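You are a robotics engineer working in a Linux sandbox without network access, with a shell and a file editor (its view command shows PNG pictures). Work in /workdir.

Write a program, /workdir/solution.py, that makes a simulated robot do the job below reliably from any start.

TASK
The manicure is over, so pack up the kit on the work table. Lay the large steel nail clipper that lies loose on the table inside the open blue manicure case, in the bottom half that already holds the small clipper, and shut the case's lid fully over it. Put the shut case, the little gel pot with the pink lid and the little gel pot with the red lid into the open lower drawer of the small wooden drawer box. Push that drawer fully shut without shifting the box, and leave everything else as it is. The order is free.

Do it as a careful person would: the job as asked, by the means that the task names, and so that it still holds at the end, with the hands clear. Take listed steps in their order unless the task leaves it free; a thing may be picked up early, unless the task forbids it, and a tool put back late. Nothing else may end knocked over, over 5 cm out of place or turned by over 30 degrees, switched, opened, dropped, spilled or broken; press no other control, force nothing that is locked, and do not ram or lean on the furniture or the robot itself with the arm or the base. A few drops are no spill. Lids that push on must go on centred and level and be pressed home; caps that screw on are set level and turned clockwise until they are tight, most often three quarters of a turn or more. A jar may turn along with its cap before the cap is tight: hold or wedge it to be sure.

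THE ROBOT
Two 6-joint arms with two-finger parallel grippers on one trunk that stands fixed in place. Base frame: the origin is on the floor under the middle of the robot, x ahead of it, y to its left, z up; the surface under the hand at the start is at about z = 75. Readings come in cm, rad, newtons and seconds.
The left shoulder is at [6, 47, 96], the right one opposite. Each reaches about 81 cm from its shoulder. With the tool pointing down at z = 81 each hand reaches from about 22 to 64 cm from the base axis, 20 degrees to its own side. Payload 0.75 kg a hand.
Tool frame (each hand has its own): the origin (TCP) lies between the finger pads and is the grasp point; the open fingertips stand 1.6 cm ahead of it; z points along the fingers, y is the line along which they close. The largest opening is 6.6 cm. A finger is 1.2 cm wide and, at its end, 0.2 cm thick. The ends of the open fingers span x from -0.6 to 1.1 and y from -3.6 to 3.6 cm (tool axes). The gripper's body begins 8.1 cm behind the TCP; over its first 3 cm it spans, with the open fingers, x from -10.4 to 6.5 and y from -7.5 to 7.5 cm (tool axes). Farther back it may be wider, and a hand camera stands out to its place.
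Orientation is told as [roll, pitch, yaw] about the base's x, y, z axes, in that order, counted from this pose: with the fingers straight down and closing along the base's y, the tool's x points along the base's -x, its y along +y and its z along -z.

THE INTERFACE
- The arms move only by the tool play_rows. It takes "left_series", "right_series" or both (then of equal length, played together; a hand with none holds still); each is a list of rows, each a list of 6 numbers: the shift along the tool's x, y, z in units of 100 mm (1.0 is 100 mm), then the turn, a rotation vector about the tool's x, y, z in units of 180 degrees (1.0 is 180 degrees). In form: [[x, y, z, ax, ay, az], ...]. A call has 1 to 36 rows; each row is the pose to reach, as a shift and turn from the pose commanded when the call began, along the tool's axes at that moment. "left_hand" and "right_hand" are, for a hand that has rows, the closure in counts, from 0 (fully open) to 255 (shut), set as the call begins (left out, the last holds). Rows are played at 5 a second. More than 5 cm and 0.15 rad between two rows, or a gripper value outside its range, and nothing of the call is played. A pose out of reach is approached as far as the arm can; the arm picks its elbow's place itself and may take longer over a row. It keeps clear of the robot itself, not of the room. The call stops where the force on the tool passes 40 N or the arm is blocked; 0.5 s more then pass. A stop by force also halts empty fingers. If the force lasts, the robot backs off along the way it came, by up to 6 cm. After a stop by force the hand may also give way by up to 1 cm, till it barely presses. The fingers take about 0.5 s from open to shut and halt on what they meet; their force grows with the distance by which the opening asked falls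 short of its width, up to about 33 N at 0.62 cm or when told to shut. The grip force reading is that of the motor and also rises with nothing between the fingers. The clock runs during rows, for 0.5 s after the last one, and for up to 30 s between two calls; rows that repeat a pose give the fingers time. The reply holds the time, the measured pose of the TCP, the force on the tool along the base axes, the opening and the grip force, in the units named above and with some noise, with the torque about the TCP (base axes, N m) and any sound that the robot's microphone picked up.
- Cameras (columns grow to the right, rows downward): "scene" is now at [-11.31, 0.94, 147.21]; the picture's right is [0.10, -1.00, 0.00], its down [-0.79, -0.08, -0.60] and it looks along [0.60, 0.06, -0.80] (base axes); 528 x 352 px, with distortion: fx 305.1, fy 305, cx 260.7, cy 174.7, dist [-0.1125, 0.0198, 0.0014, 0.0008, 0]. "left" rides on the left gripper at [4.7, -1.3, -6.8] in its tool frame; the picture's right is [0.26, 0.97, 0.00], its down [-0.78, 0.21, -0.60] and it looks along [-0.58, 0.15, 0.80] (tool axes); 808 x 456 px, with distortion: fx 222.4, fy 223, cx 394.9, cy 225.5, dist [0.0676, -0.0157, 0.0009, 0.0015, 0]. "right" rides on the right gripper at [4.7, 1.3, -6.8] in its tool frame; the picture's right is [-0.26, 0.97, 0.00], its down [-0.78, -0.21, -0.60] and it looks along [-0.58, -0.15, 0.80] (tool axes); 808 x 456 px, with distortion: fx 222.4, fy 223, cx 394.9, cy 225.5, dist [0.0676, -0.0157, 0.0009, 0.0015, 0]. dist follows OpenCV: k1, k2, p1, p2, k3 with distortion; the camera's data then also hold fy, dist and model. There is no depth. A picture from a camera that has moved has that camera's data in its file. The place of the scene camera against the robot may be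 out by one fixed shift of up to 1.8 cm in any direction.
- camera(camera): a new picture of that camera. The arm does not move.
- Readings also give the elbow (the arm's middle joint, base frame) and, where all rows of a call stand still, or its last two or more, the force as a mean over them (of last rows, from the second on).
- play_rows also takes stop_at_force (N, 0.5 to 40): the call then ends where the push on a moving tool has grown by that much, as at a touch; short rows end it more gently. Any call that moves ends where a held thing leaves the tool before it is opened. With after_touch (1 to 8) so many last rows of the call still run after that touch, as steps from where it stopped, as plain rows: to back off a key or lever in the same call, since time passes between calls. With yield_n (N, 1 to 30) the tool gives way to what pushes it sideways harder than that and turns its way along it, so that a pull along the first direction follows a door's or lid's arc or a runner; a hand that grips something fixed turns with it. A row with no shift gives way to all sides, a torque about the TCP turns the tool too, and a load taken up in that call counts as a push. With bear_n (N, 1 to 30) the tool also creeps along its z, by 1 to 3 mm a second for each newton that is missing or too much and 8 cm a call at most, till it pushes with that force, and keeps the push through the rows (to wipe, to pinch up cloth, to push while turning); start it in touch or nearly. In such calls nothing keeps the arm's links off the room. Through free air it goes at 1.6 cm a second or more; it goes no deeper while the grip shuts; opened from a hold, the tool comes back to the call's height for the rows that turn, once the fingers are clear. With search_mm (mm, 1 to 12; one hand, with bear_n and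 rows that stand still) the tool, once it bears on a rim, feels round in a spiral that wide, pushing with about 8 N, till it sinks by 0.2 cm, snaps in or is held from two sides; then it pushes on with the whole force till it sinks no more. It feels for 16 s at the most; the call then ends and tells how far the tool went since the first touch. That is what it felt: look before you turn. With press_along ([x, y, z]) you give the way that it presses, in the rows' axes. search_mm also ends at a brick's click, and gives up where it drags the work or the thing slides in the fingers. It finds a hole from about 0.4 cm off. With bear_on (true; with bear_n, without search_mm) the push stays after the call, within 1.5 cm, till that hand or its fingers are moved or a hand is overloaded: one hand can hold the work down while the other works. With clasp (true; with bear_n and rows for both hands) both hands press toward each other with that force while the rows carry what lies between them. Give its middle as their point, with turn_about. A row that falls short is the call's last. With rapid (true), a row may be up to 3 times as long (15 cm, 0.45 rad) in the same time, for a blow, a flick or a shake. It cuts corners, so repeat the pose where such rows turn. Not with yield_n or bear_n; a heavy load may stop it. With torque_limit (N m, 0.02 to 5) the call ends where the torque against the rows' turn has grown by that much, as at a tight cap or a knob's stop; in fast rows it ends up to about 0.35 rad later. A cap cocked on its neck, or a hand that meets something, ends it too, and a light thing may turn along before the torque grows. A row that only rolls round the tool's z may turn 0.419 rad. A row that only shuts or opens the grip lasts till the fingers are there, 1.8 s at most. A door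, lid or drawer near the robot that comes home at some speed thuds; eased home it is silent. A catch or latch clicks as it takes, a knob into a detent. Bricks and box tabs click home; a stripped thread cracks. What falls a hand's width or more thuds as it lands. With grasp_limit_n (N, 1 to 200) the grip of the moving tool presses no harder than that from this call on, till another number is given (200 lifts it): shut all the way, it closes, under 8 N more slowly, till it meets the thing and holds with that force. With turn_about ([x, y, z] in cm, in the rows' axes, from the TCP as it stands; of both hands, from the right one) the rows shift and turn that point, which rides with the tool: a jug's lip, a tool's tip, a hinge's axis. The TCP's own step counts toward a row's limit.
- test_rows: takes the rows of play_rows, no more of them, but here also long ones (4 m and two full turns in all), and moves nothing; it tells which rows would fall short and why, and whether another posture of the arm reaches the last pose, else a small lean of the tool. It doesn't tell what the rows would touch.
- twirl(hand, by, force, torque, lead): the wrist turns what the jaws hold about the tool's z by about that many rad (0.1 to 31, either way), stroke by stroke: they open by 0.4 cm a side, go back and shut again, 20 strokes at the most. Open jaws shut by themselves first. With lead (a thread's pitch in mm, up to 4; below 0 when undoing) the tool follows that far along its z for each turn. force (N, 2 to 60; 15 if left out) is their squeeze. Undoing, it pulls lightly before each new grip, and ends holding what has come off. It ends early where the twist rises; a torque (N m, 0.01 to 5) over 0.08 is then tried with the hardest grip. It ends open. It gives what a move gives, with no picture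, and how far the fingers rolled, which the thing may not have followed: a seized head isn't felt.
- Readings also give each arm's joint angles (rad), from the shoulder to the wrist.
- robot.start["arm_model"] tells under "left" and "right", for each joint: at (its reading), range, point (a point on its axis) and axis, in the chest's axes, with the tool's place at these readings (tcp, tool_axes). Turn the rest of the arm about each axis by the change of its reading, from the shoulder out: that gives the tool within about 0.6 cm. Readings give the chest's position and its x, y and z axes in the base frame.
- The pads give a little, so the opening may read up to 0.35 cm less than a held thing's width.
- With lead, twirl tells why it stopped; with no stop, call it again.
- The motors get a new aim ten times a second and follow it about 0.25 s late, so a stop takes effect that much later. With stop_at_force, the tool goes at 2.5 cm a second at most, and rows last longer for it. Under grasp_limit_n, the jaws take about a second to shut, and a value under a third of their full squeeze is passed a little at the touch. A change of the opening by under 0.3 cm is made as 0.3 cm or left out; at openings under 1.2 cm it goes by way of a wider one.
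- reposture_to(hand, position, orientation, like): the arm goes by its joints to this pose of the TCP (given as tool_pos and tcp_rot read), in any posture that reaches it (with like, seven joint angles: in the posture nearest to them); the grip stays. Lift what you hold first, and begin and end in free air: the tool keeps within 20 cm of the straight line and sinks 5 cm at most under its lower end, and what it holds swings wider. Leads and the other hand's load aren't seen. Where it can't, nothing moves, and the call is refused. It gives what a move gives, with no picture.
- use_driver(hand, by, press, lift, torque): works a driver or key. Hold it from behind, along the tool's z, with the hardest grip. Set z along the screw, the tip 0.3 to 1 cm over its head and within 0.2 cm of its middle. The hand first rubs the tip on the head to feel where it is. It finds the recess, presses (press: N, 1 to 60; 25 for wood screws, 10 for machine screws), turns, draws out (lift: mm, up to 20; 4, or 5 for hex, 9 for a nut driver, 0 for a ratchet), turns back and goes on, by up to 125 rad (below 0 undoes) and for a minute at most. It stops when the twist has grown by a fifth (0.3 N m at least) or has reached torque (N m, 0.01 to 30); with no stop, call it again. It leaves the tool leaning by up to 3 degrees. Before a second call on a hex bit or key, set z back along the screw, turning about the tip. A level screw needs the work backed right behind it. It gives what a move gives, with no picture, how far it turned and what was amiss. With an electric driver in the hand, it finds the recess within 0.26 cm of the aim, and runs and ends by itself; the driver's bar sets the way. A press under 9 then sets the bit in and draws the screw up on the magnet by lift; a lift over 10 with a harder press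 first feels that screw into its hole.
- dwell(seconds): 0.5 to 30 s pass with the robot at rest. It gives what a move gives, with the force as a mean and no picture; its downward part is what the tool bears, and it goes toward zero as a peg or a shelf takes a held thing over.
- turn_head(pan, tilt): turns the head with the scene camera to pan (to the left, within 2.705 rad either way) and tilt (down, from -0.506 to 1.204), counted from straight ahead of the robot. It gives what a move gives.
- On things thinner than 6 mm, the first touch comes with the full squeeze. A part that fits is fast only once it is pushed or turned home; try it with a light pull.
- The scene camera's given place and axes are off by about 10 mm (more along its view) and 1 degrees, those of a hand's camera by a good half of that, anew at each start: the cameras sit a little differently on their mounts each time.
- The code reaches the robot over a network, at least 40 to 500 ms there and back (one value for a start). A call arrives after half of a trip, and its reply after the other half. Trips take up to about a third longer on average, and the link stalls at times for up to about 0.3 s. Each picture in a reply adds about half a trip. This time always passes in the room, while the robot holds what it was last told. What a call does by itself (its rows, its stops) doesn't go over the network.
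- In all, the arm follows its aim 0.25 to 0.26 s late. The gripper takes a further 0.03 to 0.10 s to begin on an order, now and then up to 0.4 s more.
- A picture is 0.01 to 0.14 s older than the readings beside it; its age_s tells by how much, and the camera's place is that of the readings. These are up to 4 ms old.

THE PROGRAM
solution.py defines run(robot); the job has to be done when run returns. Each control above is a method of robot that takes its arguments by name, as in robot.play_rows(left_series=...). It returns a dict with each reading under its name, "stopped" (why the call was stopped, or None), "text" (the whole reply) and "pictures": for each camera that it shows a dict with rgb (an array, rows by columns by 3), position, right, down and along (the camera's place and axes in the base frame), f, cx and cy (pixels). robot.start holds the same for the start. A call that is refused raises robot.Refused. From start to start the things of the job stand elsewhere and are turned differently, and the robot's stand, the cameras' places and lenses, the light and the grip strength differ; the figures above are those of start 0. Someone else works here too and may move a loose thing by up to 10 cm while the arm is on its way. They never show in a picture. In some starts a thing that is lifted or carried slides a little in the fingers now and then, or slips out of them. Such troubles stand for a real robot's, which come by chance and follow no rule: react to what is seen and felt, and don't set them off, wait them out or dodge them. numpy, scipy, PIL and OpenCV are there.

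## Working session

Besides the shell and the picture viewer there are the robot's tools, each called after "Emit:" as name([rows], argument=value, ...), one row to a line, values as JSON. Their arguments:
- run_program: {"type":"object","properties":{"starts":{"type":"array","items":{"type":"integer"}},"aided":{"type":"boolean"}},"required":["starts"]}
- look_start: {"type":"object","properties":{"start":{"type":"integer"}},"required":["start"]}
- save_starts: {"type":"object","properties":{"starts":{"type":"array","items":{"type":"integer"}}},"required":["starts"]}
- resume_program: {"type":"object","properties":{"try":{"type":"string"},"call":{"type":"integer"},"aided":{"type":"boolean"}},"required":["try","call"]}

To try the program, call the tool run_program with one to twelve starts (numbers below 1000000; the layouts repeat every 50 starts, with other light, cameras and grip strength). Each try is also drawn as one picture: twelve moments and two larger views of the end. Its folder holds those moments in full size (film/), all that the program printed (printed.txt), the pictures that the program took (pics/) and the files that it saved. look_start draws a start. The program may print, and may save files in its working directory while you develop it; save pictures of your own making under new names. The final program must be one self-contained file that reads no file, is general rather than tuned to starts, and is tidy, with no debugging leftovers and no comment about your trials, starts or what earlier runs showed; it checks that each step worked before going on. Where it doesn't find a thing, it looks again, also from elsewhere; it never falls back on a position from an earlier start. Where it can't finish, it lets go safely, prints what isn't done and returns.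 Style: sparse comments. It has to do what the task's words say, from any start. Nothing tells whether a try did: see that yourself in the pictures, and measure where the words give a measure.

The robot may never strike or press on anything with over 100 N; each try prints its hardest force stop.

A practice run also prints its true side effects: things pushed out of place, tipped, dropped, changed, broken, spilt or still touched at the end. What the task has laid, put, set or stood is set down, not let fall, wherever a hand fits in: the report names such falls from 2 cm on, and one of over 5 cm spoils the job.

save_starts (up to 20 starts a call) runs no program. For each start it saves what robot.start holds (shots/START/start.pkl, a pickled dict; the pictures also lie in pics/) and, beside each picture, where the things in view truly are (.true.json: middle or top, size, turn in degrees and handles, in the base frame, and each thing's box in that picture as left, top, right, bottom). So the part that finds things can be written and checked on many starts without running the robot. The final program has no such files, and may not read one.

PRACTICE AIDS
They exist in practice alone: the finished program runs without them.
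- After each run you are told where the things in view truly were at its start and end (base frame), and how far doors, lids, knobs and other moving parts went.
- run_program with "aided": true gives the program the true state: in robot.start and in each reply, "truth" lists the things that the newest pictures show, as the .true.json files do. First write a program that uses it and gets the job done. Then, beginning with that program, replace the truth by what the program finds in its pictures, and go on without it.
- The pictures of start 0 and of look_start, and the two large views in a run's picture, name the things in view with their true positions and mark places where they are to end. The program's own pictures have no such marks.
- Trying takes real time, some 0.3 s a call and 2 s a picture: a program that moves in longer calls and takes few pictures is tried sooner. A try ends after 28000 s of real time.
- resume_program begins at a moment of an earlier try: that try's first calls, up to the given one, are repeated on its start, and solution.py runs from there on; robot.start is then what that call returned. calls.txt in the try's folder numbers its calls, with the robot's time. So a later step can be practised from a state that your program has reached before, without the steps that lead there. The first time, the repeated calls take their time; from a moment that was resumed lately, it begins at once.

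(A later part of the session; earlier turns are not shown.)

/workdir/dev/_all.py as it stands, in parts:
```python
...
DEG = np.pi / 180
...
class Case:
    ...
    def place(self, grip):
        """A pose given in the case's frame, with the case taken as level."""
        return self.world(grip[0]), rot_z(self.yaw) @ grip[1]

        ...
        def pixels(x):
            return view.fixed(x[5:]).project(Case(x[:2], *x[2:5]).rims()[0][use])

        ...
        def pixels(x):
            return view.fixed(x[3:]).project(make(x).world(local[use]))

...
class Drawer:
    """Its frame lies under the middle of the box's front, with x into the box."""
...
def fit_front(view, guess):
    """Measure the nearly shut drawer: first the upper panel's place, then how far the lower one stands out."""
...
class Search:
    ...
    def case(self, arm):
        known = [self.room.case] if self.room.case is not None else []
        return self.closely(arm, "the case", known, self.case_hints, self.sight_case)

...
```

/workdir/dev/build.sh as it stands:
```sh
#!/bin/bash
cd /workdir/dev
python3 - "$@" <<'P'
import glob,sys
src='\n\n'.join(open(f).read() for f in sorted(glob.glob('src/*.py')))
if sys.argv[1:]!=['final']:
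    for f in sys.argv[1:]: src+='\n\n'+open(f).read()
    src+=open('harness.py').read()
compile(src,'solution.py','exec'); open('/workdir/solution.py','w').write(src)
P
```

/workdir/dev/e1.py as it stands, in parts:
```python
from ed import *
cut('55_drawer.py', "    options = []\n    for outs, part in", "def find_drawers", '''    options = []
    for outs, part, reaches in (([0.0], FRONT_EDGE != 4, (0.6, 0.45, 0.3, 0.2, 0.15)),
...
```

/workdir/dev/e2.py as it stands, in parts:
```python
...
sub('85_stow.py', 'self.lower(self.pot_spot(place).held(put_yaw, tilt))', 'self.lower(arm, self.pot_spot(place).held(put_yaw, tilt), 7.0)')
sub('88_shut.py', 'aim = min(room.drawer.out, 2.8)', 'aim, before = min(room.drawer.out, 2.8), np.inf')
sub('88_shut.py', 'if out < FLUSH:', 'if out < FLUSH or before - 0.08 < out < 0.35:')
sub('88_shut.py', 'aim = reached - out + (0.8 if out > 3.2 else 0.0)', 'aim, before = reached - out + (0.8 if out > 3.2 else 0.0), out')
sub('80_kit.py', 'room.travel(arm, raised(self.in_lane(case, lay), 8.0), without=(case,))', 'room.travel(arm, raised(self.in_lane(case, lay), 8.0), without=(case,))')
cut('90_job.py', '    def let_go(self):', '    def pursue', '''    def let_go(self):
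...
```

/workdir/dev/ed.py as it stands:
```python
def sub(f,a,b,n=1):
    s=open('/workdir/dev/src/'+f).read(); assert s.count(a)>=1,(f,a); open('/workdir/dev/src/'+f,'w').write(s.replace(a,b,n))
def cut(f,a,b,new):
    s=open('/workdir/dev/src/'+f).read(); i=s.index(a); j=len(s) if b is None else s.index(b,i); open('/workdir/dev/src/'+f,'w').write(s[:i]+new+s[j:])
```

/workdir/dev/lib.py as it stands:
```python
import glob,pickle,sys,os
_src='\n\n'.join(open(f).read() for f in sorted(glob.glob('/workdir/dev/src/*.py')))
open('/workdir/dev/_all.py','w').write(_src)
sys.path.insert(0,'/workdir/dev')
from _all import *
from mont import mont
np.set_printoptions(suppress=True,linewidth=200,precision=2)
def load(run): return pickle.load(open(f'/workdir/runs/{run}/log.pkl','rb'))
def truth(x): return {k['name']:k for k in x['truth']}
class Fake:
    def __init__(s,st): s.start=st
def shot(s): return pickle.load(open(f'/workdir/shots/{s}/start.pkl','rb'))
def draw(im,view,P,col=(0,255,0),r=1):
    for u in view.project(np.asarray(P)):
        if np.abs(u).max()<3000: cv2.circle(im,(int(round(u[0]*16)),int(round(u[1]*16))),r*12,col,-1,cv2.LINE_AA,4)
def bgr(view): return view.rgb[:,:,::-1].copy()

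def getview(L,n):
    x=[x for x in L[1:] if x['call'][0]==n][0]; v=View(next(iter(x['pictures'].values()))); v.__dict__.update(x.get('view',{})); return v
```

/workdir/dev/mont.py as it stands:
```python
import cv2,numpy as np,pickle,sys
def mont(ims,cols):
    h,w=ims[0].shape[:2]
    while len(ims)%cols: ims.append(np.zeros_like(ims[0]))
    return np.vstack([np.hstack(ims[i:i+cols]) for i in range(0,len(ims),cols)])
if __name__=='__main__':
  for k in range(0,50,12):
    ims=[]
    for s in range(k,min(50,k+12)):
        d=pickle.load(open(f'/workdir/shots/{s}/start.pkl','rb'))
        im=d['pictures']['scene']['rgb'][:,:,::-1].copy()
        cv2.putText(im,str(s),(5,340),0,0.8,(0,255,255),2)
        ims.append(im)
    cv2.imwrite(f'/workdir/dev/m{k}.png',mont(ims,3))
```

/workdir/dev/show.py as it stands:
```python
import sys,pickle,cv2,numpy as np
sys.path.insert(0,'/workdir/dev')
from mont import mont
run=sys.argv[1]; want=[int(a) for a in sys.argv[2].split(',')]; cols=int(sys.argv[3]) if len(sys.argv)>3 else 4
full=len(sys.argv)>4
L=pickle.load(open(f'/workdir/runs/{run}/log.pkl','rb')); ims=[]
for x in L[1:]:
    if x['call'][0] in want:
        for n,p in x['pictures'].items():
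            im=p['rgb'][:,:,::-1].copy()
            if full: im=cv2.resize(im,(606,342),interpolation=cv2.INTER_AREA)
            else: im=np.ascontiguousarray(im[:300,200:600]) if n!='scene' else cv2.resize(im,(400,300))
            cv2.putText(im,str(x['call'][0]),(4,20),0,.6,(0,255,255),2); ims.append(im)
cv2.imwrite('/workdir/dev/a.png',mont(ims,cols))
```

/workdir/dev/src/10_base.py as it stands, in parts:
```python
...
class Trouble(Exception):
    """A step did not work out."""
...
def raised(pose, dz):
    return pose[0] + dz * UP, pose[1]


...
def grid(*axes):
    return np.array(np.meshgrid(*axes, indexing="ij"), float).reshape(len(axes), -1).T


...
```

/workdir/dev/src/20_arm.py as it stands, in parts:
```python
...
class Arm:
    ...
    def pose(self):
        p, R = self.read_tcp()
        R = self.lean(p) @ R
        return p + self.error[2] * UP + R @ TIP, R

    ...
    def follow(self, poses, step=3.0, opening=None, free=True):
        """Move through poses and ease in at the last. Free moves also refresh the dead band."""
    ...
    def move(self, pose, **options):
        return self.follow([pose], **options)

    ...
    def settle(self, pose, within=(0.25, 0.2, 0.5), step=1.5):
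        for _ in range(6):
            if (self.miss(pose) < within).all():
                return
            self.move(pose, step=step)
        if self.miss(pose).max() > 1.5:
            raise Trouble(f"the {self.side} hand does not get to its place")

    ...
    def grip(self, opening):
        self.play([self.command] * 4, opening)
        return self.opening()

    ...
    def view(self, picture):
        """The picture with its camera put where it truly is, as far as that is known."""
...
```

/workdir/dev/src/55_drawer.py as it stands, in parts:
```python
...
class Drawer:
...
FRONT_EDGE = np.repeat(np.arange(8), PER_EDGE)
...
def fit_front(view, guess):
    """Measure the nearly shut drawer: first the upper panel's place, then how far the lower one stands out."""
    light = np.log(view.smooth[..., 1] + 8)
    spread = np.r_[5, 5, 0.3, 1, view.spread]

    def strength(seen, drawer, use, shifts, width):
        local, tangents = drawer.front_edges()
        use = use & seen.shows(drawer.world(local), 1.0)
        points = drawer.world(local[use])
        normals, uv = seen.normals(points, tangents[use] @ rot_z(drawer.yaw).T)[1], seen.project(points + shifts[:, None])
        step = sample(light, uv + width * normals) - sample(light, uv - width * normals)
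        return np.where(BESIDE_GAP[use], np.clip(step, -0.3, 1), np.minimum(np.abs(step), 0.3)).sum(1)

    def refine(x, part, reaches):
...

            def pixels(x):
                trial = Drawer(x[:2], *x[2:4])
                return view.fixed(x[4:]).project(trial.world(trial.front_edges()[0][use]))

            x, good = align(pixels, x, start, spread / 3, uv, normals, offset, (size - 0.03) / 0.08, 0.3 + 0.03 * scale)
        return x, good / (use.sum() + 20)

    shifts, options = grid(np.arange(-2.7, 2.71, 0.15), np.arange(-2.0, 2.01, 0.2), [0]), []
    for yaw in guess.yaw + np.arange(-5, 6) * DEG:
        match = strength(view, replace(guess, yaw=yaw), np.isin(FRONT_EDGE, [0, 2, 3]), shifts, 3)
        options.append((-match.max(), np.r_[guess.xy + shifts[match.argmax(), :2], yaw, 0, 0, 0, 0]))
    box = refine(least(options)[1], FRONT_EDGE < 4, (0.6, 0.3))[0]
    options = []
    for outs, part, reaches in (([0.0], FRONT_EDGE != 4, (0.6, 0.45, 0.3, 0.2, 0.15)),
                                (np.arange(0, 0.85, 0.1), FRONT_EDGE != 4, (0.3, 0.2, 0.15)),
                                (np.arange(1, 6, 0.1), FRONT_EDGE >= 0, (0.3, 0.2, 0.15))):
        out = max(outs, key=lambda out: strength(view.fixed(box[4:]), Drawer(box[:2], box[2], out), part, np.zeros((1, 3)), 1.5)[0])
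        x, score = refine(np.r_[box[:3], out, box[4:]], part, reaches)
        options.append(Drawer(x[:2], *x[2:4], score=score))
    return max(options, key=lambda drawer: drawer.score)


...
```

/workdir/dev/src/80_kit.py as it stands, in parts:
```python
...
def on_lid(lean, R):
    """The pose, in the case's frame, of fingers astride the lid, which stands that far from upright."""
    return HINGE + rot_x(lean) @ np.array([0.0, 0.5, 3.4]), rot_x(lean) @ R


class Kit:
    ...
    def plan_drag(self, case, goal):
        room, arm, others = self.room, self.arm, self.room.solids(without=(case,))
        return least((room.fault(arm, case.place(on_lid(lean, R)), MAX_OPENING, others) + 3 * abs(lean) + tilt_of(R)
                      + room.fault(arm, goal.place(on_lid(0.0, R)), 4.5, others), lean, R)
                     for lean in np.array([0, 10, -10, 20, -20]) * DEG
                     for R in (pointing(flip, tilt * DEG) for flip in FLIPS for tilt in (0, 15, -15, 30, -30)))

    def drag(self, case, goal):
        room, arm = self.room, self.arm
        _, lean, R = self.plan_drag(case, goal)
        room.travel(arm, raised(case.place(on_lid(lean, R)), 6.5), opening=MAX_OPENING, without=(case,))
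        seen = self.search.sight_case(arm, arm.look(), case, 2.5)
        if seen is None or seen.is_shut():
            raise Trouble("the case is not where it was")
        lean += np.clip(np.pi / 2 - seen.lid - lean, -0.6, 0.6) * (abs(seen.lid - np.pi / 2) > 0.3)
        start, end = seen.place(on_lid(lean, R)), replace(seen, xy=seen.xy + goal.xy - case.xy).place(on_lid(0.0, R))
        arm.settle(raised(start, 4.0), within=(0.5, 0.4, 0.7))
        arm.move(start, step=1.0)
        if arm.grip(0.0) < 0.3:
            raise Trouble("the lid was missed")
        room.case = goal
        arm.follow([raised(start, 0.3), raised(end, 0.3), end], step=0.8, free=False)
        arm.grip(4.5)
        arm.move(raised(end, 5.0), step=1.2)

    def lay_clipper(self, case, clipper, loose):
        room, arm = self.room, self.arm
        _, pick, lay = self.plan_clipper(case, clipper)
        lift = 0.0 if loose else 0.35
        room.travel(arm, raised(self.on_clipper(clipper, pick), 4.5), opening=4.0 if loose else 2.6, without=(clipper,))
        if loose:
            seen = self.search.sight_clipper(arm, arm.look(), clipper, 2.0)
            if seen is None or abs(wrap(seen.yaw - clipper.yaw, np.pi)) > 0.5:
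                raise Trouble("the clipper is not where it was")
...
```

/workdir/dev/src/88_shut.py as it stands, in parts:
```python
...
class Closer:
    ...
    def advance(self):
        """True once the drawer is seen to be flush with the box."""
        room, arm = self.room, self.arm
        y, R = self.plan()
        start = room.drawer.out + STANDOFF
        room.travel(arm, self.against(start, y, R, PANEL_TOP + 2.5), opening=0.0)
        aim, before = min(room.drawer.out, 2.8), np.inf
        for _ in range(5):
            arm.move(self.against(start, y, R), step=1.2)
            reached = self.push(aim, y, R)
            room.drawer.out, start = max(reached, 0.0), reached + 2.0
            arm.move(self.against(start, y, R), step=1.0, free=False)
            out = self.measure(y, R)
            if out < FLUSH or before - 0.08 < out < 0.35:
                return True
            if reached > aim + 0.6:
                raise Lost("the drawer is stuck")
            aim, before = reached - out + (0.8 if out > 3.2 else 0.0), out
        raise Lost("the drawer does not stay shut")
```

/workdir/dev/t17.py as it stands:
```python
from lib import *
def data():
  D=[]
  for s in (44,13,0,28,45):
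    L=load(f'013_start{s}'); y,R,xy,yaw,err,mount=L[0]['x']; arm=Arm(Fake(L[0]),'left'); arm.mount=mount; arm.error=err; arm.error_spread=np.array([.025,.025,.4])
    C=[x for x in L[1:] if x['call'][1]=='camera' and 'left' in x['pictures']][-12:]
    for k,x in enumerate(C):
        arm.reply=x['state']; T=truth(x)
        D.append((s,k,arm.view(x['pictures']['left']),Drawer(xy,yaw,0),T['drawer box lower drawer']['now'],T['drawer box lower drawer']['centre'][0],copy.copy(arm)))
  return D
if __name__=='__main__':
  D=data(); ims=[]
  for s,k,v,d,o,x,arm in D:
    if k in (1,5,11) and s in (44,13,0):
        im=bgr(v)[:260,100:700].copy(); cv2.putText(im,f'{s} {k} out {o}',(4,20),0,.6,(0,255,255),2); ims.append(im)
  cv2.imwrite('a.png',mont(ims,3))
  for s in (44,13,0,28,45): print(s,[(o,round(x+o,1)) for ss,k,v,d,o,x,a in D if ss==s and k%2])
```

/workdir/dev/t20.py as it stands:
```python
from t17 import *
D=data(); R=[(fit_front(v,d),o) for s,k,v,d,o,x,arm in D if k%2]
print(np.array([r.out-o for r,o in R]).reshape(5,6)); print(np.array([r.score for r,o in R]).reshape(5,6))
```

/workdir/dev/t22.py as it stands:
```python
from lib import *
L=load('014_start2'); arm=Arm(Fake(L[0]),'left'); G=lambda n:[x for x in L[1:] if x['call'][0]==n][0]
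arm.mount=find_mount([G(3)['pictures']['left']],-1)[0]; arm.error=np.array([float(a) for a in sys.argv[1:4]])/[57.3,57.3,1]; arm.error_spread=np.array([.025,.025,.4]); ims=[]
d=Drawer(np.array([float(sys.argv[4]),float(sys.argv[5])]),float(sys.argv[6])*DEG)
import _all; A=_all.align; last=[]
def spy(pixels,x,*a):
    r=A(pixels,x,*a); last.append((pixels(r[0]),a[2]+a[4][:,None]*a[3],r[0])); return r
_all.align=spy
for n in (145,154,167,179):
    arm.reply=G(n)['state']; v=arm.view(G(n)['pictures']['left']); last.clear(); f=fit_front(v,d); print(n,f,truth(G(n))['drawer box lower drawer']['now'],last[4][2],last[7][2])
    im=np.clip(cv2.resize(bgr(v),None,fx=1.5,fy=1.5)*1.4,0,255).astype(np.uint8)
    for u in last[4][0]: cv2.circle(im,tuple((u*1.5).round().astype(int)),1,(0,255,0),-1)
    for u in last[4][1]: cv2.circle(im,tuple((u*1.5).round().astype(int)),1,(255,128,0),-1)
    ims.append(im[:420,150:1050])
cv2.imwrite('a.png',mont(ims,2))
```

View /workdir/runs/015_start20/film.png

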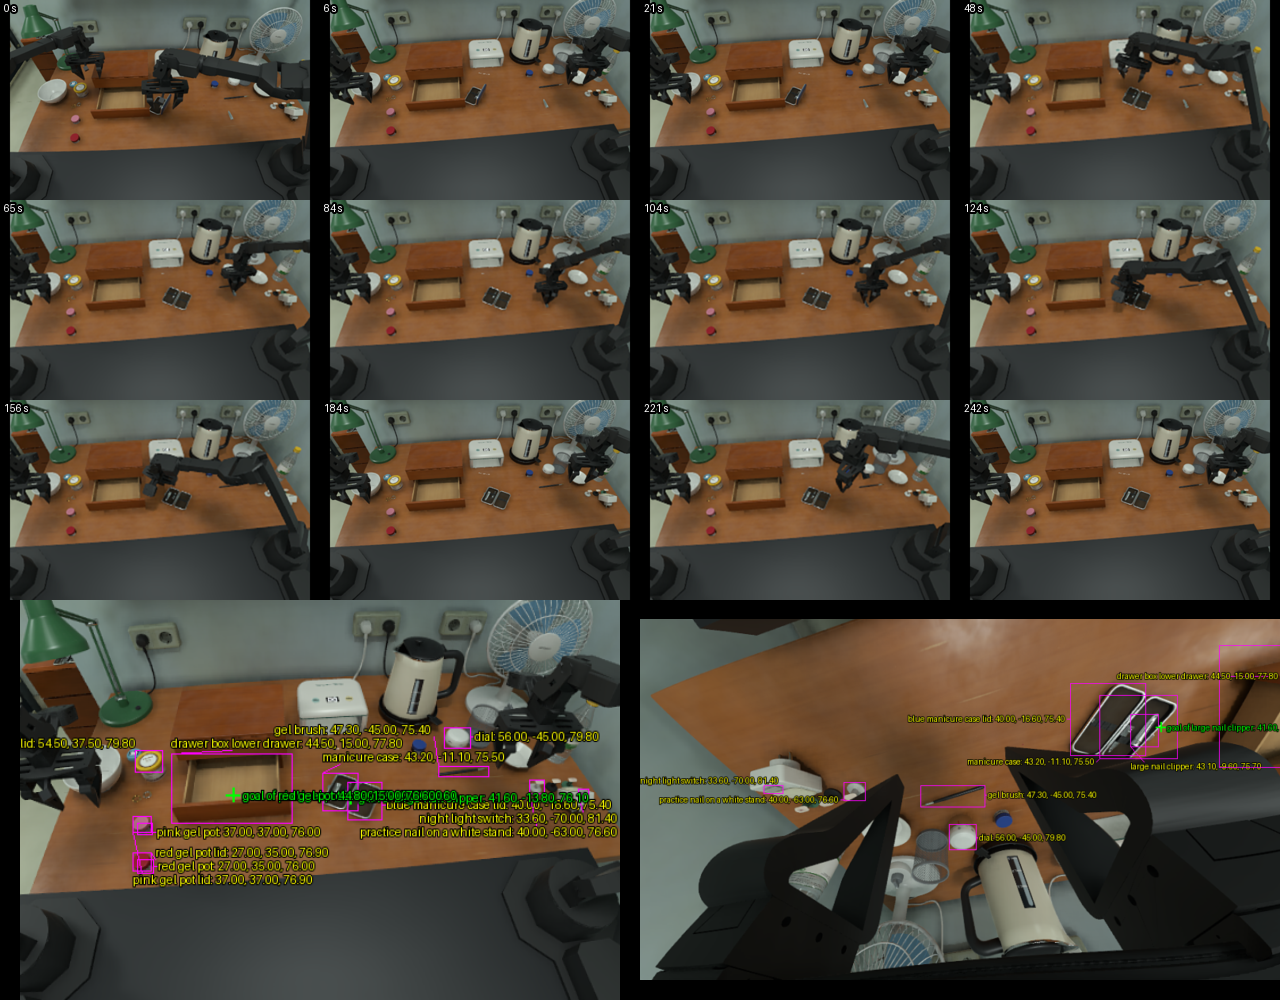

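```bash
cd /workdir/dev; grep -A32 '>> advance_pots' ../runs/015_start31/out.txt | tail -33 | cut -c1-170; grep -n 'fit_drawer' ../runs/015_start31/out.txt | cut -c1-150; python3 show.py 015_start31 150,161,170,174 2
```

```text
>> advance_pots .
149 play l 33 279.5 [48.81, 20.31, 93.98] [-2  4 -3] F [-20  11  -4] op 6.61
150 camera left
  = fit_drawer (Drawer([56.45 20.15] yaw -2.4 out 14.04 s 0.77), [ 0.01  0.01 -0.08])
  = fit_shut_case (Case([49.64 15.65] yaw 175.8 lid 0 fl 76.6 s 0.89), [ 0.   -0.   -0.27])
  = count_pots L[ 3.98 -2.03  0.04] 2
151 play l 15 283.8 [38.7, 20.78, 85.98] [ -3 -33  -1] F [ 1 -3  5] op 0.0
152 play l 7 286.0 [38.68, 20.84, 80.81] [ -2 -33  -1] F [ 2 -2  5] op 0.0
153 play l 22 291.2 [51.84, 19.94, 80.46] [ -3 -33  -1] F [-18  10   4] op 0.0
      T manicure case [59.5, 15.2, 77.1] 178.0 0
      T icure case lid [59.5, 15.2, 78.4] 1.0
      T pink gel pot [56.5, 23.9, 77.6] -118.0 0
      T red gel pot [61.4, 24.7, 77.6] 120.0 0
      T x lower drawer [59.0, 20.0, 77.8] 4.51
154 play l 1 292.1 [52.04, 20.01, 80.35] [ -3 -33  -1] F [-18  10   4] op 0.0
      T manicure case [59.8, 15.2, 77.1] 178.0 0
      T icure case lid [59.8, 15.2, 78.4] 1.0
      T pink gel pot [56.8, 23.9, 77.6] -118.0 0
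      T red gel pot [61.6, 24.7, 77.6] 120.0 0
      T x lower drawer [59.2, 20.0, 77.8] 4.27
155 play l 1 293.1 [52.32, 19.92, 80.41] [ -3 -33  -1] F [-20   9   3] op 0.0
      T manicure case [60.0, 15.2, 77.1] 178.0 0
      T icure case lid [60.0, 15.2, 78.4] 1.0
      T pink gel pot [57.0, 23.9, 77.6] -118.0 0
      T red gel pot [61.9, 24.7, 77.6] 120.0 0
      T x lower drawer [59.5, 20.0, 77.8] 3.99
156 play l 1 294.0 [52.55, 19.82, 80.35] [ -3 -33  -1] F [-19   9   5] op 0.0
      T manicure case [60.3, 15.2, 77.1] 178.0 0
      T icure case lid [60.3, 15.2, 78.4] 1.0
      T pink gel pot [57.3, 23.9, 77.6] -118.0 0
      T red gel pot [62.2, 24.7, 77.6] 120.0 0
      T x lower drawer [59.8, 20.0, 77.8] 3.73
157 play l 1 295.0 [52.58, 19.84, 80.36] [ -3 -33  -1] F [-16   7   3] op 0.0
17:  = fit_drawer (Drawer([54.01 19.63] yaw -1.4 out 12.83 s 0.54), [ 0.   -0.01  0.32])
20:  = fit_drawer (Drawer([56.56 20.21] yaw -1.6 out 14.06 s 0.68), [ 0.03 -0.08  0.43])
137:  = fit_drawer (Drawer([57.31 23.12] yaw -1.5 out 14.21 s 0.40), [0.02 0.01 0.23])
140:  = fit_drawer (Drawer([56.44 20.19] yaw -2.4 out 13.99 s 0.82), [-0.01  0.02 -0.4 ])
167:  = fit_drawer (Drawer([56.92 21.15] yaw -0.3 out 14.00 s 0.72), [-0.02  0.01  0.09])
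226:  = fit_drawer (Drawer([56.41 19.88] yaw -2.6 out 13.97 s 0.78), [ 0.03  0.02 -0.09])
244:  = fit_drawer (Drawer([56.75 21.14] yaw 0.1 out 13.96 s 0.69), [-0.03 -0.    0.38])
269:  = fit_drawer (Drawer([56.38 19.95] yaw -2.4 out 14.01 s 0.74), [ 0.03  0.   -0.28])
287:  = fit_drawer (Drawer([56.51 18.84] yaw -2.3 out 14.01 s 0.42), [-0.    0.01 -0.08])
313:  = fit_drawer (Drawer([56.45 20.15] yaw -2.4 out 14.04 s 0.77), [ 0.01  0.01 -0.08])
```

```bash
cd /workdir/dev; sed -n '345,385p' ../runs/015_start31/out.txt | grep -v ' T [pmir]' | cut -c1-170; python3 show.py 015_start31 150,160,170,174 2
```

```text
      T x lower drawer [59.9, 20.0, 77.8] 3.63
  = push 2.79
159 play l 5 297.7 [50.7, 20.17, 81.01] [ -4 -33  -1] F [ 12 -10  -7] op 0.0
      T x lower drawer [59.9, 20.0, 77.8] 3.6
160 play l 7 299.8 [51.07, 20.38, 91.09] [ -4 -34   0] F [ -1   1 -10] op 0.0
161 camera left
  = fit_front Drawer([56.45 21.68] yaw -1.1 out 3.51 s 0.55)
162 play l 11 303.3 [50.5, 20.23, 80.55] [ -3 -33  -1] F [-1  1  3] op 0.0
163 play l 7 305.5 [54.61, 19.82, 80.4] [ -3 -33  -1] F [-20   9   4] op 0.0
      T x lower drawer [61.9, 20.0, 77.8] 1.63
164 play l 1 306.4 [54.81, 19.7, 80.46] [ -3 -33  -1] F [-20   9   4] op 0.0
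      T x lower drawer [62.1, 20.0, 77.8] 1.4
165 play l 1 307.3 [55.0, 19.71, 80.49] [ -3 -33  -1] F [-20  10   4] op 0.0
      T x lower drawer [62.3, 20.0, 77.8] 1.18
166 play l 1 308.3 [55.23, 19.7, 80.52] [ -3 -33  -1] F [-20  10   4] op 0.0
      T x lower drawer [62.5, 20.0, 77.8] 0.96
167 play l 1 309.2 [55.41, 19.65, 80.59] [ -3 -33  -1] F [-21   9   2] op 0.0
```

```bash
cd /workdir/dev; sed -n '386,420p' ../runs/015_start31/out.txt | grep -v ' T [pmir]' | cut -c1-170; python3 show.py 015_start31 150,161,172,174 2
```

```text
      T x lower drawer [62.7, 20.0, 77.8] 0.78
  = push 0.04
168 play l 5 310.9 [53.47, 20.12, 80.73] [ -3 -33  -1] F [14 -8 -8] op 0.0
      T x lower drawer [62.7, 20.0, 77.8] 0.75
169 play l 8 313.3 [50.95, 20.57, 90.89] [ -3 -33   0] F [ 0  0 -9] op 0.0
170 camera left
  = fit_front Drawer([56.4  21.48] yaw -2.3 out 0.87 s 0.30)
171 play l 4 315.4 [48.71, 18.98, 91.55] [ -3 -33  -1] F [14 -9 -3] op 0.0
172 camera left
  = fit_front Drawer([56.39 20.56] yaw -2.6 out 0.90 s 0.30)
173 play l 5 317.7 [50.59, 21.81, 88.79] [ -3 -33   0] F [ 2 -3  6] op 0.0
174 camera left
  = fit_front Drawer([56.4  19.54] yaw -2.6 out 0.88 s 0.32)
>> let_go .
175 play l 3 319.6 [52.58, 20.12, 85.71] [ -3 -34  -1] F [0 0 5] op 0.0
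176 play l 7 321.8 [52.69, 20.24, 80.88] [ -3 -33  -1] F [ 3 -4  6] op 0.0
177 play l 4 323.3 [55.18, 20.06, 81.14] [ -3 -34  -1] F [-14  10   3] op 0.0
178 play l 1 324.3 [55.39, 20.09, 81.12] [ -3 -34  -1] F [-14   9   3] op 0.0
  = push 0.05
179 play l 5 326.0 [53.26, 20.31, 80.31] [ -3 -33  -1] F [ 14 -10  -6] op 0.0
180 play l 8 328.4 [51.12, 20.41, 90.72] [ -3 -34  -1] F [  0   2 -10] op 0.0
181 camera left
  = fit_front Drawer([56.24 19.19] yaw -2.5 out 0.87 s 0.34)
182 play l 2 330.1 [48.78, 19.16, 91.5] [ -3 -33  -1] F [ 13 -10  -4] op 0.0
183 camera left
  = fit_front Drawer([56.58 20.55] yaw -2.4 out 0.91 s 0.30)
184 play l 5 332.3 [50.72, 21.68, 88.99] [ -3 -34   0] F [ 1 -3  7] op 0.0
185 camera left
  = fit_front Drawer([55.98 19.71] yaw -3.0 out 0.87 s 0.32)
>> let_go .
186 play l 3 334.2 [52.56, 20.46, 85.65] [ -3 -33   0] F [-2  1  5] op 0.0
187 play l 7 336.4 [52.55, 19.97, 80.92] [ -3 -33  -1] F [1 0 6] op 0.0
188 play l 4 337.9 [54.93, 20.35, 80.84] [ -3 -33   0] F [-14  10   3] op 0.0
```

View /workdir/dev/a.png

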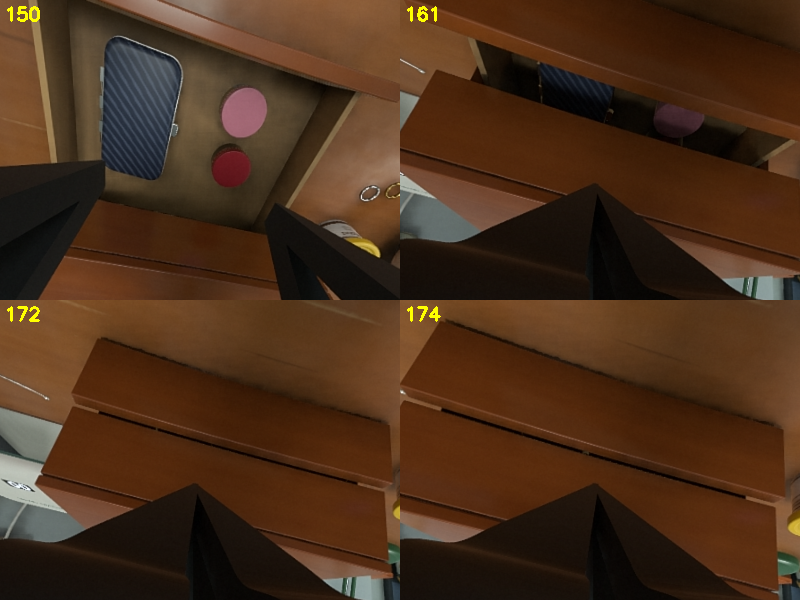

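```bash
cd /workdir/dev; cat > t24.py <<'EOF'
from lib import *
import _all
run=sys.argv[1]; L=load(run); d=Drawer(np.array([float(a) for a in sys.argv[3].split(',')[:2]]),float(sys.argv[3].split(',')[2])*DEG); ims=[]
A=_all.align; last=[]
def spy(pixels,x,start,spread,uv,normals,offset,weight,noise):
    r=A(pixels,x,start,spread,uv,normals,offset,weight,noise); last.append((pixels(r[0]),uv+offset[:,None]*normals,r[0],np.clip(weight,0,1),r[1]/(len(uv)+20))); return r
_all.align=spy
for n in map(int,sys.argv[2].split(',')):
    v=getview(L,n); v.smooth=cv2.GaussianBlur(v.rgb.astype(np.float32),(0,0),.7); last.clear(); f=fit_front(v,d); print(n,f); print([(round(l[2][3],2),round(l[4],2)) for l in last])
    k=[l for l in last if abs(l[2][3]-f.out)<1e-9][-1]
    im=np.clip(cv2.resize(bgr(v),None,fx=1.5,fy=1.5)*1.4,0,255).astype(np.uint8)
    for u in k[0]: cv2.circle(im,tuple((u*1.5).round().astype(int)),1,(0,255,0),-1)
    for u,w in zip(k[1],k[3]): cv2.circle(im,tuple((u*1.5).round().astype(int)),1,(255,128,0) if w>.5 else (0,0,255),-1)
    ims.append(im[:420,150:1050])
cv2.imwrite('a.png',mont(ims,2))
EOF
python3 t24.py 015_start31 161,170,172,174 56.45,20.15,-2.4
```

```text
161 Drawer(xy=array([56.53, 21.79]), yaw=np.float64(-0.01928666933229049), out=np.float64(3.5306971247564425), score=np.float64(0.5361862877140875))
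[(np.float64(-0.0), np.float64(0.36)), (np.float64(-0.0), np.float64(0.4)), (np.float64(0.4), np.float64(0.27)), (np.float64(0.48), np.float64(0.27)), (np.float64(0.48), np.float64(0.29)), (np.float64(0.48), np.float64(0.31)), (np.float64(0.49), np.float64(0.3)), (np.float64(0.24), np.float64(0.28)), (np.float64(0.2), np.float64(0.26)), (np.float64(0.2), np.float64(0.28)), (np.float64(3.55), np.float64(0.53)), (np.float64(3.53), np.float64(0.56)), (np.float64(3.53), np.float64(0.54))]
170 Drawer(xy=array([56.84, 21.89]), yaw=np.float64(-0.00451614007742254), out=np.float64(0.7553867739117678), score=np.float64(0.5013606258060621))
[(np.float64(0.0), np.float64(0.22)), (np.float64(0.0), np.float64(0.24)), (np.float64(0.49), np.float64(0.24)), (np.float64(0.49), np.float64(0.33)), (np.float64(0.74), np.float64(0.44)), (np.float64(0.8), np.float64(0.48)), (np.float64(0.76), np.float64(0.5)), (np.float64(0.57), np.float64(0.21)), (np.float64(0.58), np.float64(0.2)), (np.float64(0.57), np.float64(0.23)), (np.float64(0.85), np.float64(0.33)), (np.float64(0.87), np.float64(0.3)), (np.float64(0.86), np.float64(0.29))]
172 Drawer(xy=array([56.39, 20.56]), yaw=np.float64(-0.04494423867015227), out=np.float64(0.9030581250197539), score=np.float64(0.2957937936572468))
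[(np.float64(-0.0), np.float64(0.23)), (np.float64(0.0), np.float64(0.25)), (np.float64(0.62), np.float64(0.27)), (np.float64(0.59), np.float64(0.21)), (np.float64(0.57), np.float64(0.22)), (np.float64(0.57), np.float64(0.22)), (np.float64(0.6), np.float64(0.25)), (np.float64(0.64), np.float64(0.22)), (np.float64(0.65), np.float64(0.21)), (np.float64(0.65), np.float64(0.22)), (np.float64(0.9), np.float64(0.29)), (np.float64(0.91), np.float64(0.28)), (np.float64(0.9), np.float64(0.3))]
174 Drawer(xy=array([56.39, 19.17]), yaw=np.float64(-0.05074594750270201), out=np.float64(0.8725564096537218), score=np.float64(0.3129133894795277))
[(np.float64(0.0), np.float64(0.31)), (np.float64(-0.0), np.float64(0.31)), (np.float64(0.4), np.float64(0.26)), (np.float64(0.45), np.float64(0.24)), (np.float64(0.4), np.float64(0.24)), (np.float64(0.43), np.float64(0.26)), (np.float64(0.42), np.float64(0.26)), (np.float64(0.5), np.float64(0.26)), (np.float64(0.47), np.float64(0.24)), (np.float64(0.45), np.float64(0.25)), (np.float64(0.87), np.float64(0.33)), (np.float64(0.88), np.float64(0.32)), (np.float64(0.87), np.float64(0.31))]
```

View /workdir/dev/a.png

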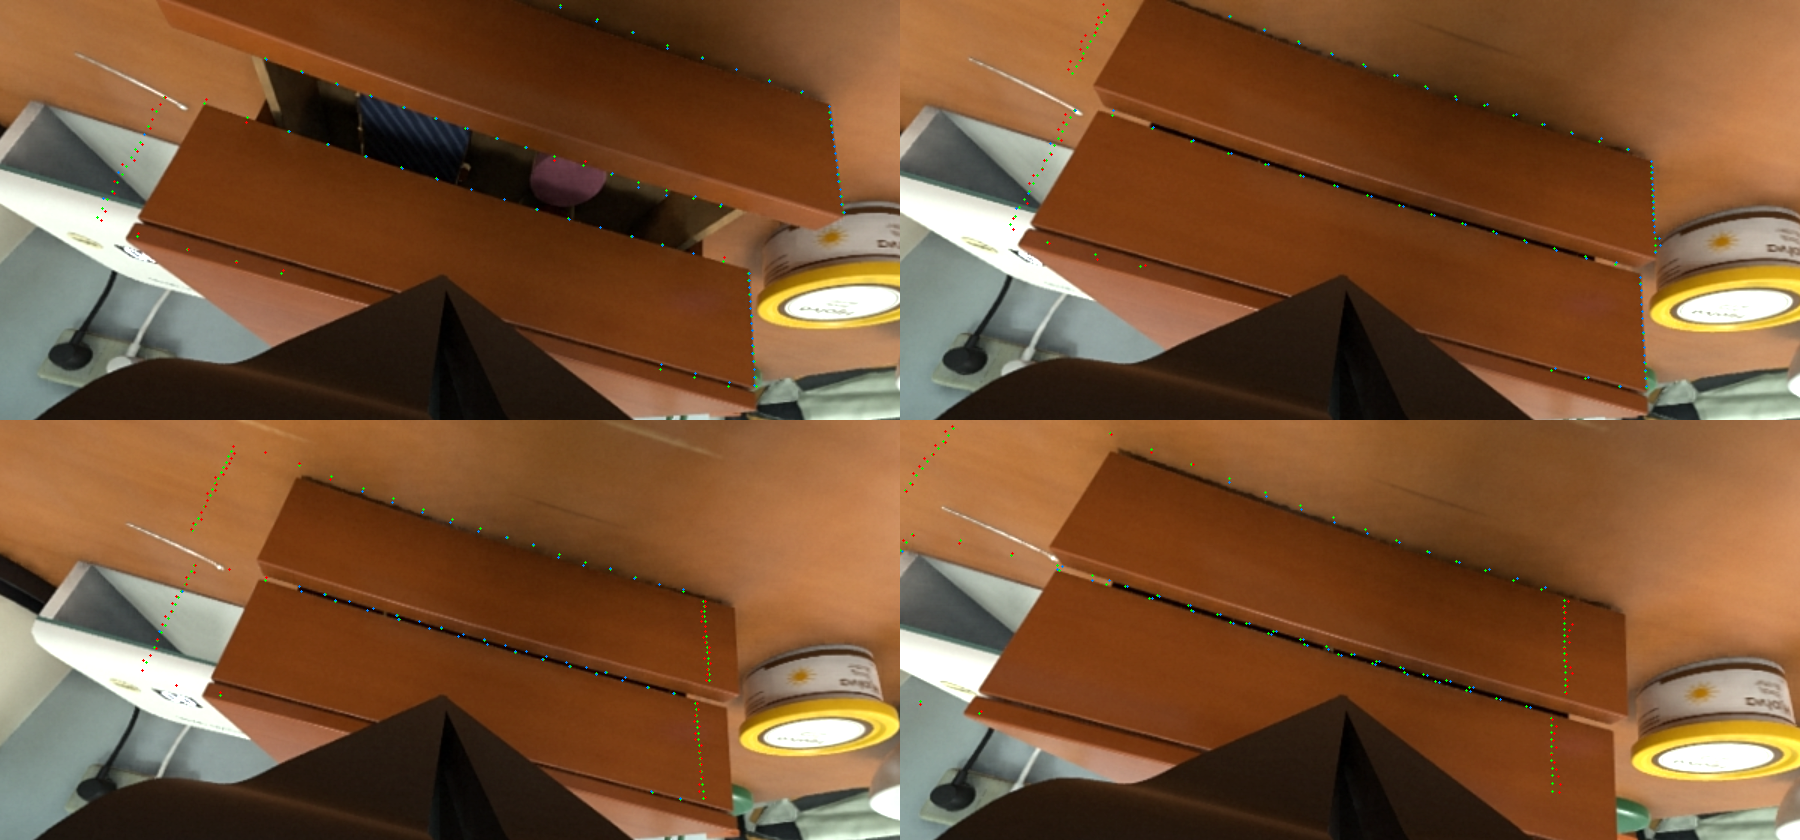

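```bash
cd /workdir/dev; cat > e3.py <<'EOF'
from ed import *
cut('55_drawer.py', "    shifts, options = grid(np.arange(-2.7", "    options = []\n    for outs, part", '''    shifts, options, starts = grid(np.arange(-3.0, 3.01, 0.15), np.arange(-5.0, 5.01, 0.2), [0]), [], []
    for yaw in guess.yaw + np.arange(-7, 8) * DEG:
        match = strength(view, replace(guess, yaw=yaw), np.isin(FRONT_EDGE, [0, 2, 3]), shifts, 3)
        options += [(match[i], np.r_[guess.xy + shifts[i, :2], yaw, 0, 0, 0, 0]) for i in np.argsort(-match)[:12]]
    for _, x in sorted(options, key=lambda option: -option[0]):
        if len(starts) < 5 and all((np.abs(x - other)[:3] > (0.5, 0.5, 1.5 * DEG)).any() for other in starts):
            starts.append(x)
    box = max((refine(x, FRONT_EDGE < 4, (0.6, 0.4, 0.3)) for x in starts), key=lambda option: option[1])[0]
''')
sub('88_shut.py', '(0.8 if out > 3.2 else 0.0)', '(2.0 if out > 4.0 else 0.0)')
cut('80_kit.py', "        start, end = seen.place(on_lid(lean, R))", "    def lay_clipper", '''        start, end = seen.place(on_lid(lean, R)), replace(seen, xy=seen.xy + goal.xy - case.xy).place(on_lid(0.1, R))
        arm.settle(raised(start, 4.0), within=(0.5, 0.4, 0.7))
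        arm.move(start, step=1.0)
        if arm.grip(0.0) < 0.3:
            raise Trouble("the lid was missed")
        room.case = goal
        # Pressing on the hinge would lever the bottom half up, so the hinge is kept just off the table.
        end = raised(end, arm.pose()[0][2] - start[0][2] + 0.7)
        arm.follow([raised(arm.pose(), 1.3), raised(end, 0.6)], step=0.8, free=False)
        arm.settle(end, within=(1.0, 1.0, 0.25), step=0.4)
        arm.grip(5.5)
        arm.move(raised(arm.pose(), 5.5), step=1.2)

''')
sub('80_kit.py', "goal.place(on_lid(0.0, R)), 4.5, others)", "goal.place(on_lid(0.1, R)), 5.5, others)")
EOF
python3 e3.py; python3 t24.py 015_start31 161,170,172,174 56.45,20.15,-2.4 | grep Drawer; time python3 t20.py;  python3 t22.py -1.67 .37 .44 51.61 18.97 -6 | cut -c1-150
```

```text
161 Drawer(xy=array([57.18, 22.57]), yaw=np.float64(-0.021771180978810315), out=np.float64(3.6792706670155506), score=np.float64(0.6110992970673934))
170 Drawer(xy=array([57.15, 22.06]), yaw=np.float64(0.002810406660355773), out=np.float64(0.7182072148302896), score=np.float64(0.7171487676895271))
172 Drawer(xy=array([57.08, 22.25]), yaw=np.float64(-0.007102166409321591), out=np.float64(0.8537056204740365), score=np.float64(0.6386385884355096))
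174 Drawer(xy=array([56.84, 22.47]), yaw=np.float64(-0.037117957293420475), out=np.float64(0.8549275970790208), score=np.float64(0.5119740680883859))
[[ 0.09  0.05  0.02  0.01 -0.    0.  ]
 [ 0.07  0.06  0.01  0.01  0.01  0.01]
 [ 0.07  0.03  0.03  0.03  0.01  0.01]
 [ 0.05  0.04  0.01  0.02  0.01  0.01]
 [ 0.09  0.06  0.04  0.01  0.01  0.01]]
[[0.72 0.72 0.73 0.71 0.7  0.71]
 [0.76 0.78 0.76 0.72 0.75 0.74]
 [0.77 0.77 0.77 0.73 0.74 0.72]
 [0.77 0.76 0.75 0.76 0.75 0.74]
 [0.75 0.71 0.71 0.65 0.68 0.68]]
145 Drawer(xy=array([51.12, 18.97]), yaw=np.float64(-0.11394677944791094), out=np.float64(2.086244142272245), score=np.float64(0.7068362947095904)) 2.
154 Drawer(xy=array([51.13, 18.92]), yaw=np.float64(-0.11113021914807907), out=np.float64(0.015864506806905466), score=np.float64(0.699545092750014)) 
167 Drawer(xy=array([51.3 , 18.89]), yaw=np.float64(-0.1104865759837197), out=np.float64(0.011043222025401903), score=np.float64(0.7199760737626449)) 
179 Drawer(xy=array([51.56, 18.85]), yaw=np.float64(-0.11079647576027314), out=np.float64(0.011957768840724255), score=np.float64(0.7067058795485003))
real	0m11.377s
user	0m11.277s
sys	0m0.239s
```

```bash
cd /workdir/dev; cat > t25.py <<'EOF'
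from t17 import *
from multiprocessing import Pool
D=[(v,d,o) for s,k,v,d,o,x,arm in data() if k%2]
L=load('015_start31'); 
for n in (161,170,172,174,181,183,185):
    v=getview(L,n); D.append((v,Drawer(np.array([56.45,20.15]),-2.4*DEG),3.6 if n==161 else .75))
def one(a):
    i,sp=a; v,d,o=D[i]; v=copy.copy(v); v.spread=np.array(sp); f=fit_front(v,d); return f.out-o,f.score
if __name__=='__main__':
  for sp in ([.025,.025,.4],[.06,.06,.6],[.12,.12,1.]):
    R=np.array(Pool(2).map(one,[(i,sp) for i in range(len(D))])); print(sp); print(R[:,0]); print(R[:,1])
EOF
python3 t25.py
```

```text
[0.025, 0.025, 0.4]
[ 0.09  0.05  0.02  0.01 -0.    0.    0.07  0.06  0.01  0.01  0.01  0.01  0.07  0.03  0.03  0.03  0.01  0.01  0.05  0.04  0.01  0.02  0.01  0.01  0.09  0.06  0.04  0.01  0.01  0.01  0.08 -0.03  0.1
  0.1  -0.03  0.09  0.1 ]
[0.72 0.72 0.73 0.71 0.7  0.71 0.76 0.78 0.76 0.72 0.75 0.74 0.77 0.77 0.77 0.73 0.74 0.72 0.77 0.76 0.75 0.76 0.75 0.74 0.75 0.71 0.71 0.65 0.68 0.68 0.61 0.72 0.64 0.51 0.74 0.67 0.52]
[0.06, 0.06, 0.6]
[0.09 0.05 0.03 0.01 0.   0.01 0.07 0.05 0.01 0.01 0.01 0.01 0.07 0.03 0.03 0.03 0.   0.01 0.05 0.04 0.01 0.02 0.01 0.   0.09 0.06 0.05 0.25 0.01 0.01 0.06 0.05 0.06 0.05 0.05 0.03 0.06]
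[0.75 0.73 0.73 0.71 0.71 0.7  0.77 0.78 0.76 0.73 0.75 0.74 0.77 0.77 0.77 0.73 0.74 0.72 0.77 0.76 0.75 0.76 0.75 0.74 0.75 0.71 0.71 0.66 0.68 0.68 0.74 0.73 0.73 0.59 0.72 0.76 0.59]
[0.12, 0.12, 1.0]
[0.36 0.05 0.03 0.01 0.01 0.01 0.07 0.05 0.01 0.01 0.01 0.01 0.07 0.03 0.03 0.03 0.01 0.01 0.05 0.04 0.   0.02 0.01 0.   0.1  0.06 0.05 0.24 0.01 0.01 0.06 0.06 0.09 0.06 0.06 0.09 0.05]
[0.56 0.72 0.73 0.71 0.71 0.7  0.77 0.78 0.76 0.73 0.75 0.74 0.77 0.77 0.77 0.73 0.74 0.72 0.77 0.76 0.75 0.76 0.75 0.74 0.75 0.71 0.71 0.66 0.68 0.68 0.74 0.72 0.73 0.59 0.72 0.73 0.69]
```

```bash
cd /workdir/dev; python3 - <<'EOF'
from ed import *
sub('55_drawer.py','spread = np.r_[5, 5, 0.3, 1, view.spread]','spread = np.array([5, 5, 0.3, 1, 0.05, 0.05, 0.5])')
EOF
./build.sh; grep -B6 -A28 'held thing left' ../runs/015_start31/out.txt | cut -c1-200 | head -60
```

```text
  = fit_shut_case (Case([42.07 -5.36] yaw 121.7 lid 0 fl 75.0 s 0.80), [-0.01  0.   -0.05])
74 play l 6 142.5 [40.92, -3.64, 77.1] [ -3 -16 -57] F [-1  2  5] op 6.61
75 play l 4 144.2 [40.96, -3.71, 77.01] [ -3 -16 -57] F [-2  3  6] op 5.91
      T manicure case [41.3, -6.3, 75.5] 123.0 0
      T icure case lid [41.2, -6.3, 76.8] 1.0
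>> set_case . L[ 2.76 -3.73 -0.21] Case([49.66 16.17] yaw 177.6 lid 0 fl 76.6 s 0.00) 7.50
76 play l 8 146.9 [40.95, -3.61, 83.68] [ -3 -15 -57] F [ 0 -1 -1] op 0.0 stopped in row 7 (left hand): the held thing left the tool; the commanded pose is now the measured one
      T manicure case [41.0, -5.6, 75.5] 126.0 0
      T icure case lid [41.0, -5.6, 76.8] 1.0
!! set_case Stopped('the left arm was stopped: stopped in row 7 (left hand): the held thing left the tool; the commanded pose is now the measured one')
>> let_go .
77 play l 4 148.6 [40.99, -3.59, 83.67] [ -3 -16 -57] F [ 2 -2  1] op 1.2
78 play l 3 150.0 [41.14, -3.78, 85.86] [ -3 -16 -57] F [-1  1 -9] op 1.2
79 play l 6 151.9 [41.07, -3.59, 92.39] [ -3 -17 -57] F [-1  2 -8] op 1.2
80 play l 13 155.3 [35.49, -3.71, 89.47] [  0 -26 -13] F [-6 17 -1] op 6.55
81 camera left
  = fit_shut_case (Case([42.65 -3.68] yaw 124.5 lid 0 fl 75.0 s 0.79), [ 0.02 -0.03  0.52])
  = sight_case L[ 4.63 -3.52  0.3 ] Case([42.65 -3.68] yaw 124.5 lid 0 fl 75.0 s 0.79)
82 play l 10 158.8 [45.72, 16.47, 89.42] [ -2 -14  -1] F [ 14 -13  -5] op 6.55
83 camera left
  = fit_drawer (Drawer([56.92 21.15] yaw -0.3 out 14.00 s 0.72), [-0.02  0.01  0.09])
>> take_case . L[ 3.34 -3.54  0.39] ([ 1.9   0.05 -0.7 ], R[  0. -20. 180.])
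84 play l 15 163.0 [41.8, -2.22, 82.44] [ -3 -17 -54] F [ 4 -4  6] op 6.55
85 camera left
  = fit_shut_case (Case([41.75 -4.72] yaw 124.3 lid 0 fl 75.0 s 0.85), [-0.01  0.01 -0.52])
86 play l 3 164.8 [40.81, -3.49, 80.32] [ -3 -17 -55] F [-12  17   4] op 6.55
87 play l 1 165.8 [40.44, -3.04, 79.71] [ -3 -16 -55] F [ 2 -2  4] op 6.55
88 camera left
  = fit_shut_case (Case([41.83 -4.75] yaw 124.8 lid 0 fl 75.0 s 0.78), [-0.01  0.   -0.07])
89 play l 6 168.1 [40.78, -3.33, 77.36] [ -2 -16 -55] F [-10  15   5] op 6.55
90 play l 4 169.8 [40.83, -3.37, 77.29] [ -2 -16 -54] F [-2  6  5] op 5.91
      T manicure case [41.0, -5.7, 75.5] 126.0 0
      T icure case lid [41.0, -5.7, 76.8] 1.0
>> set_case . L[ 2.55 -3.98 -0.19] Case([50.3  16.89] yaw 179.7 lid 0 fl 76.6 s 0.00) 7.50
91 play l 6 171.8 [40.7, -3.12, 84.01] [ -2 -15 -54] F [  1   0 -10] op 5.91
      T manicure case [41.0, -5.4, 82.2] 127.0 1
      T icure case lid [41.0, -5.5, 83.5] 1.0
92 play l 18 176.2 [48.41, 16.68, 86.54] [  0 -15   0] F [ 14 -14  -5] op 5.91
```

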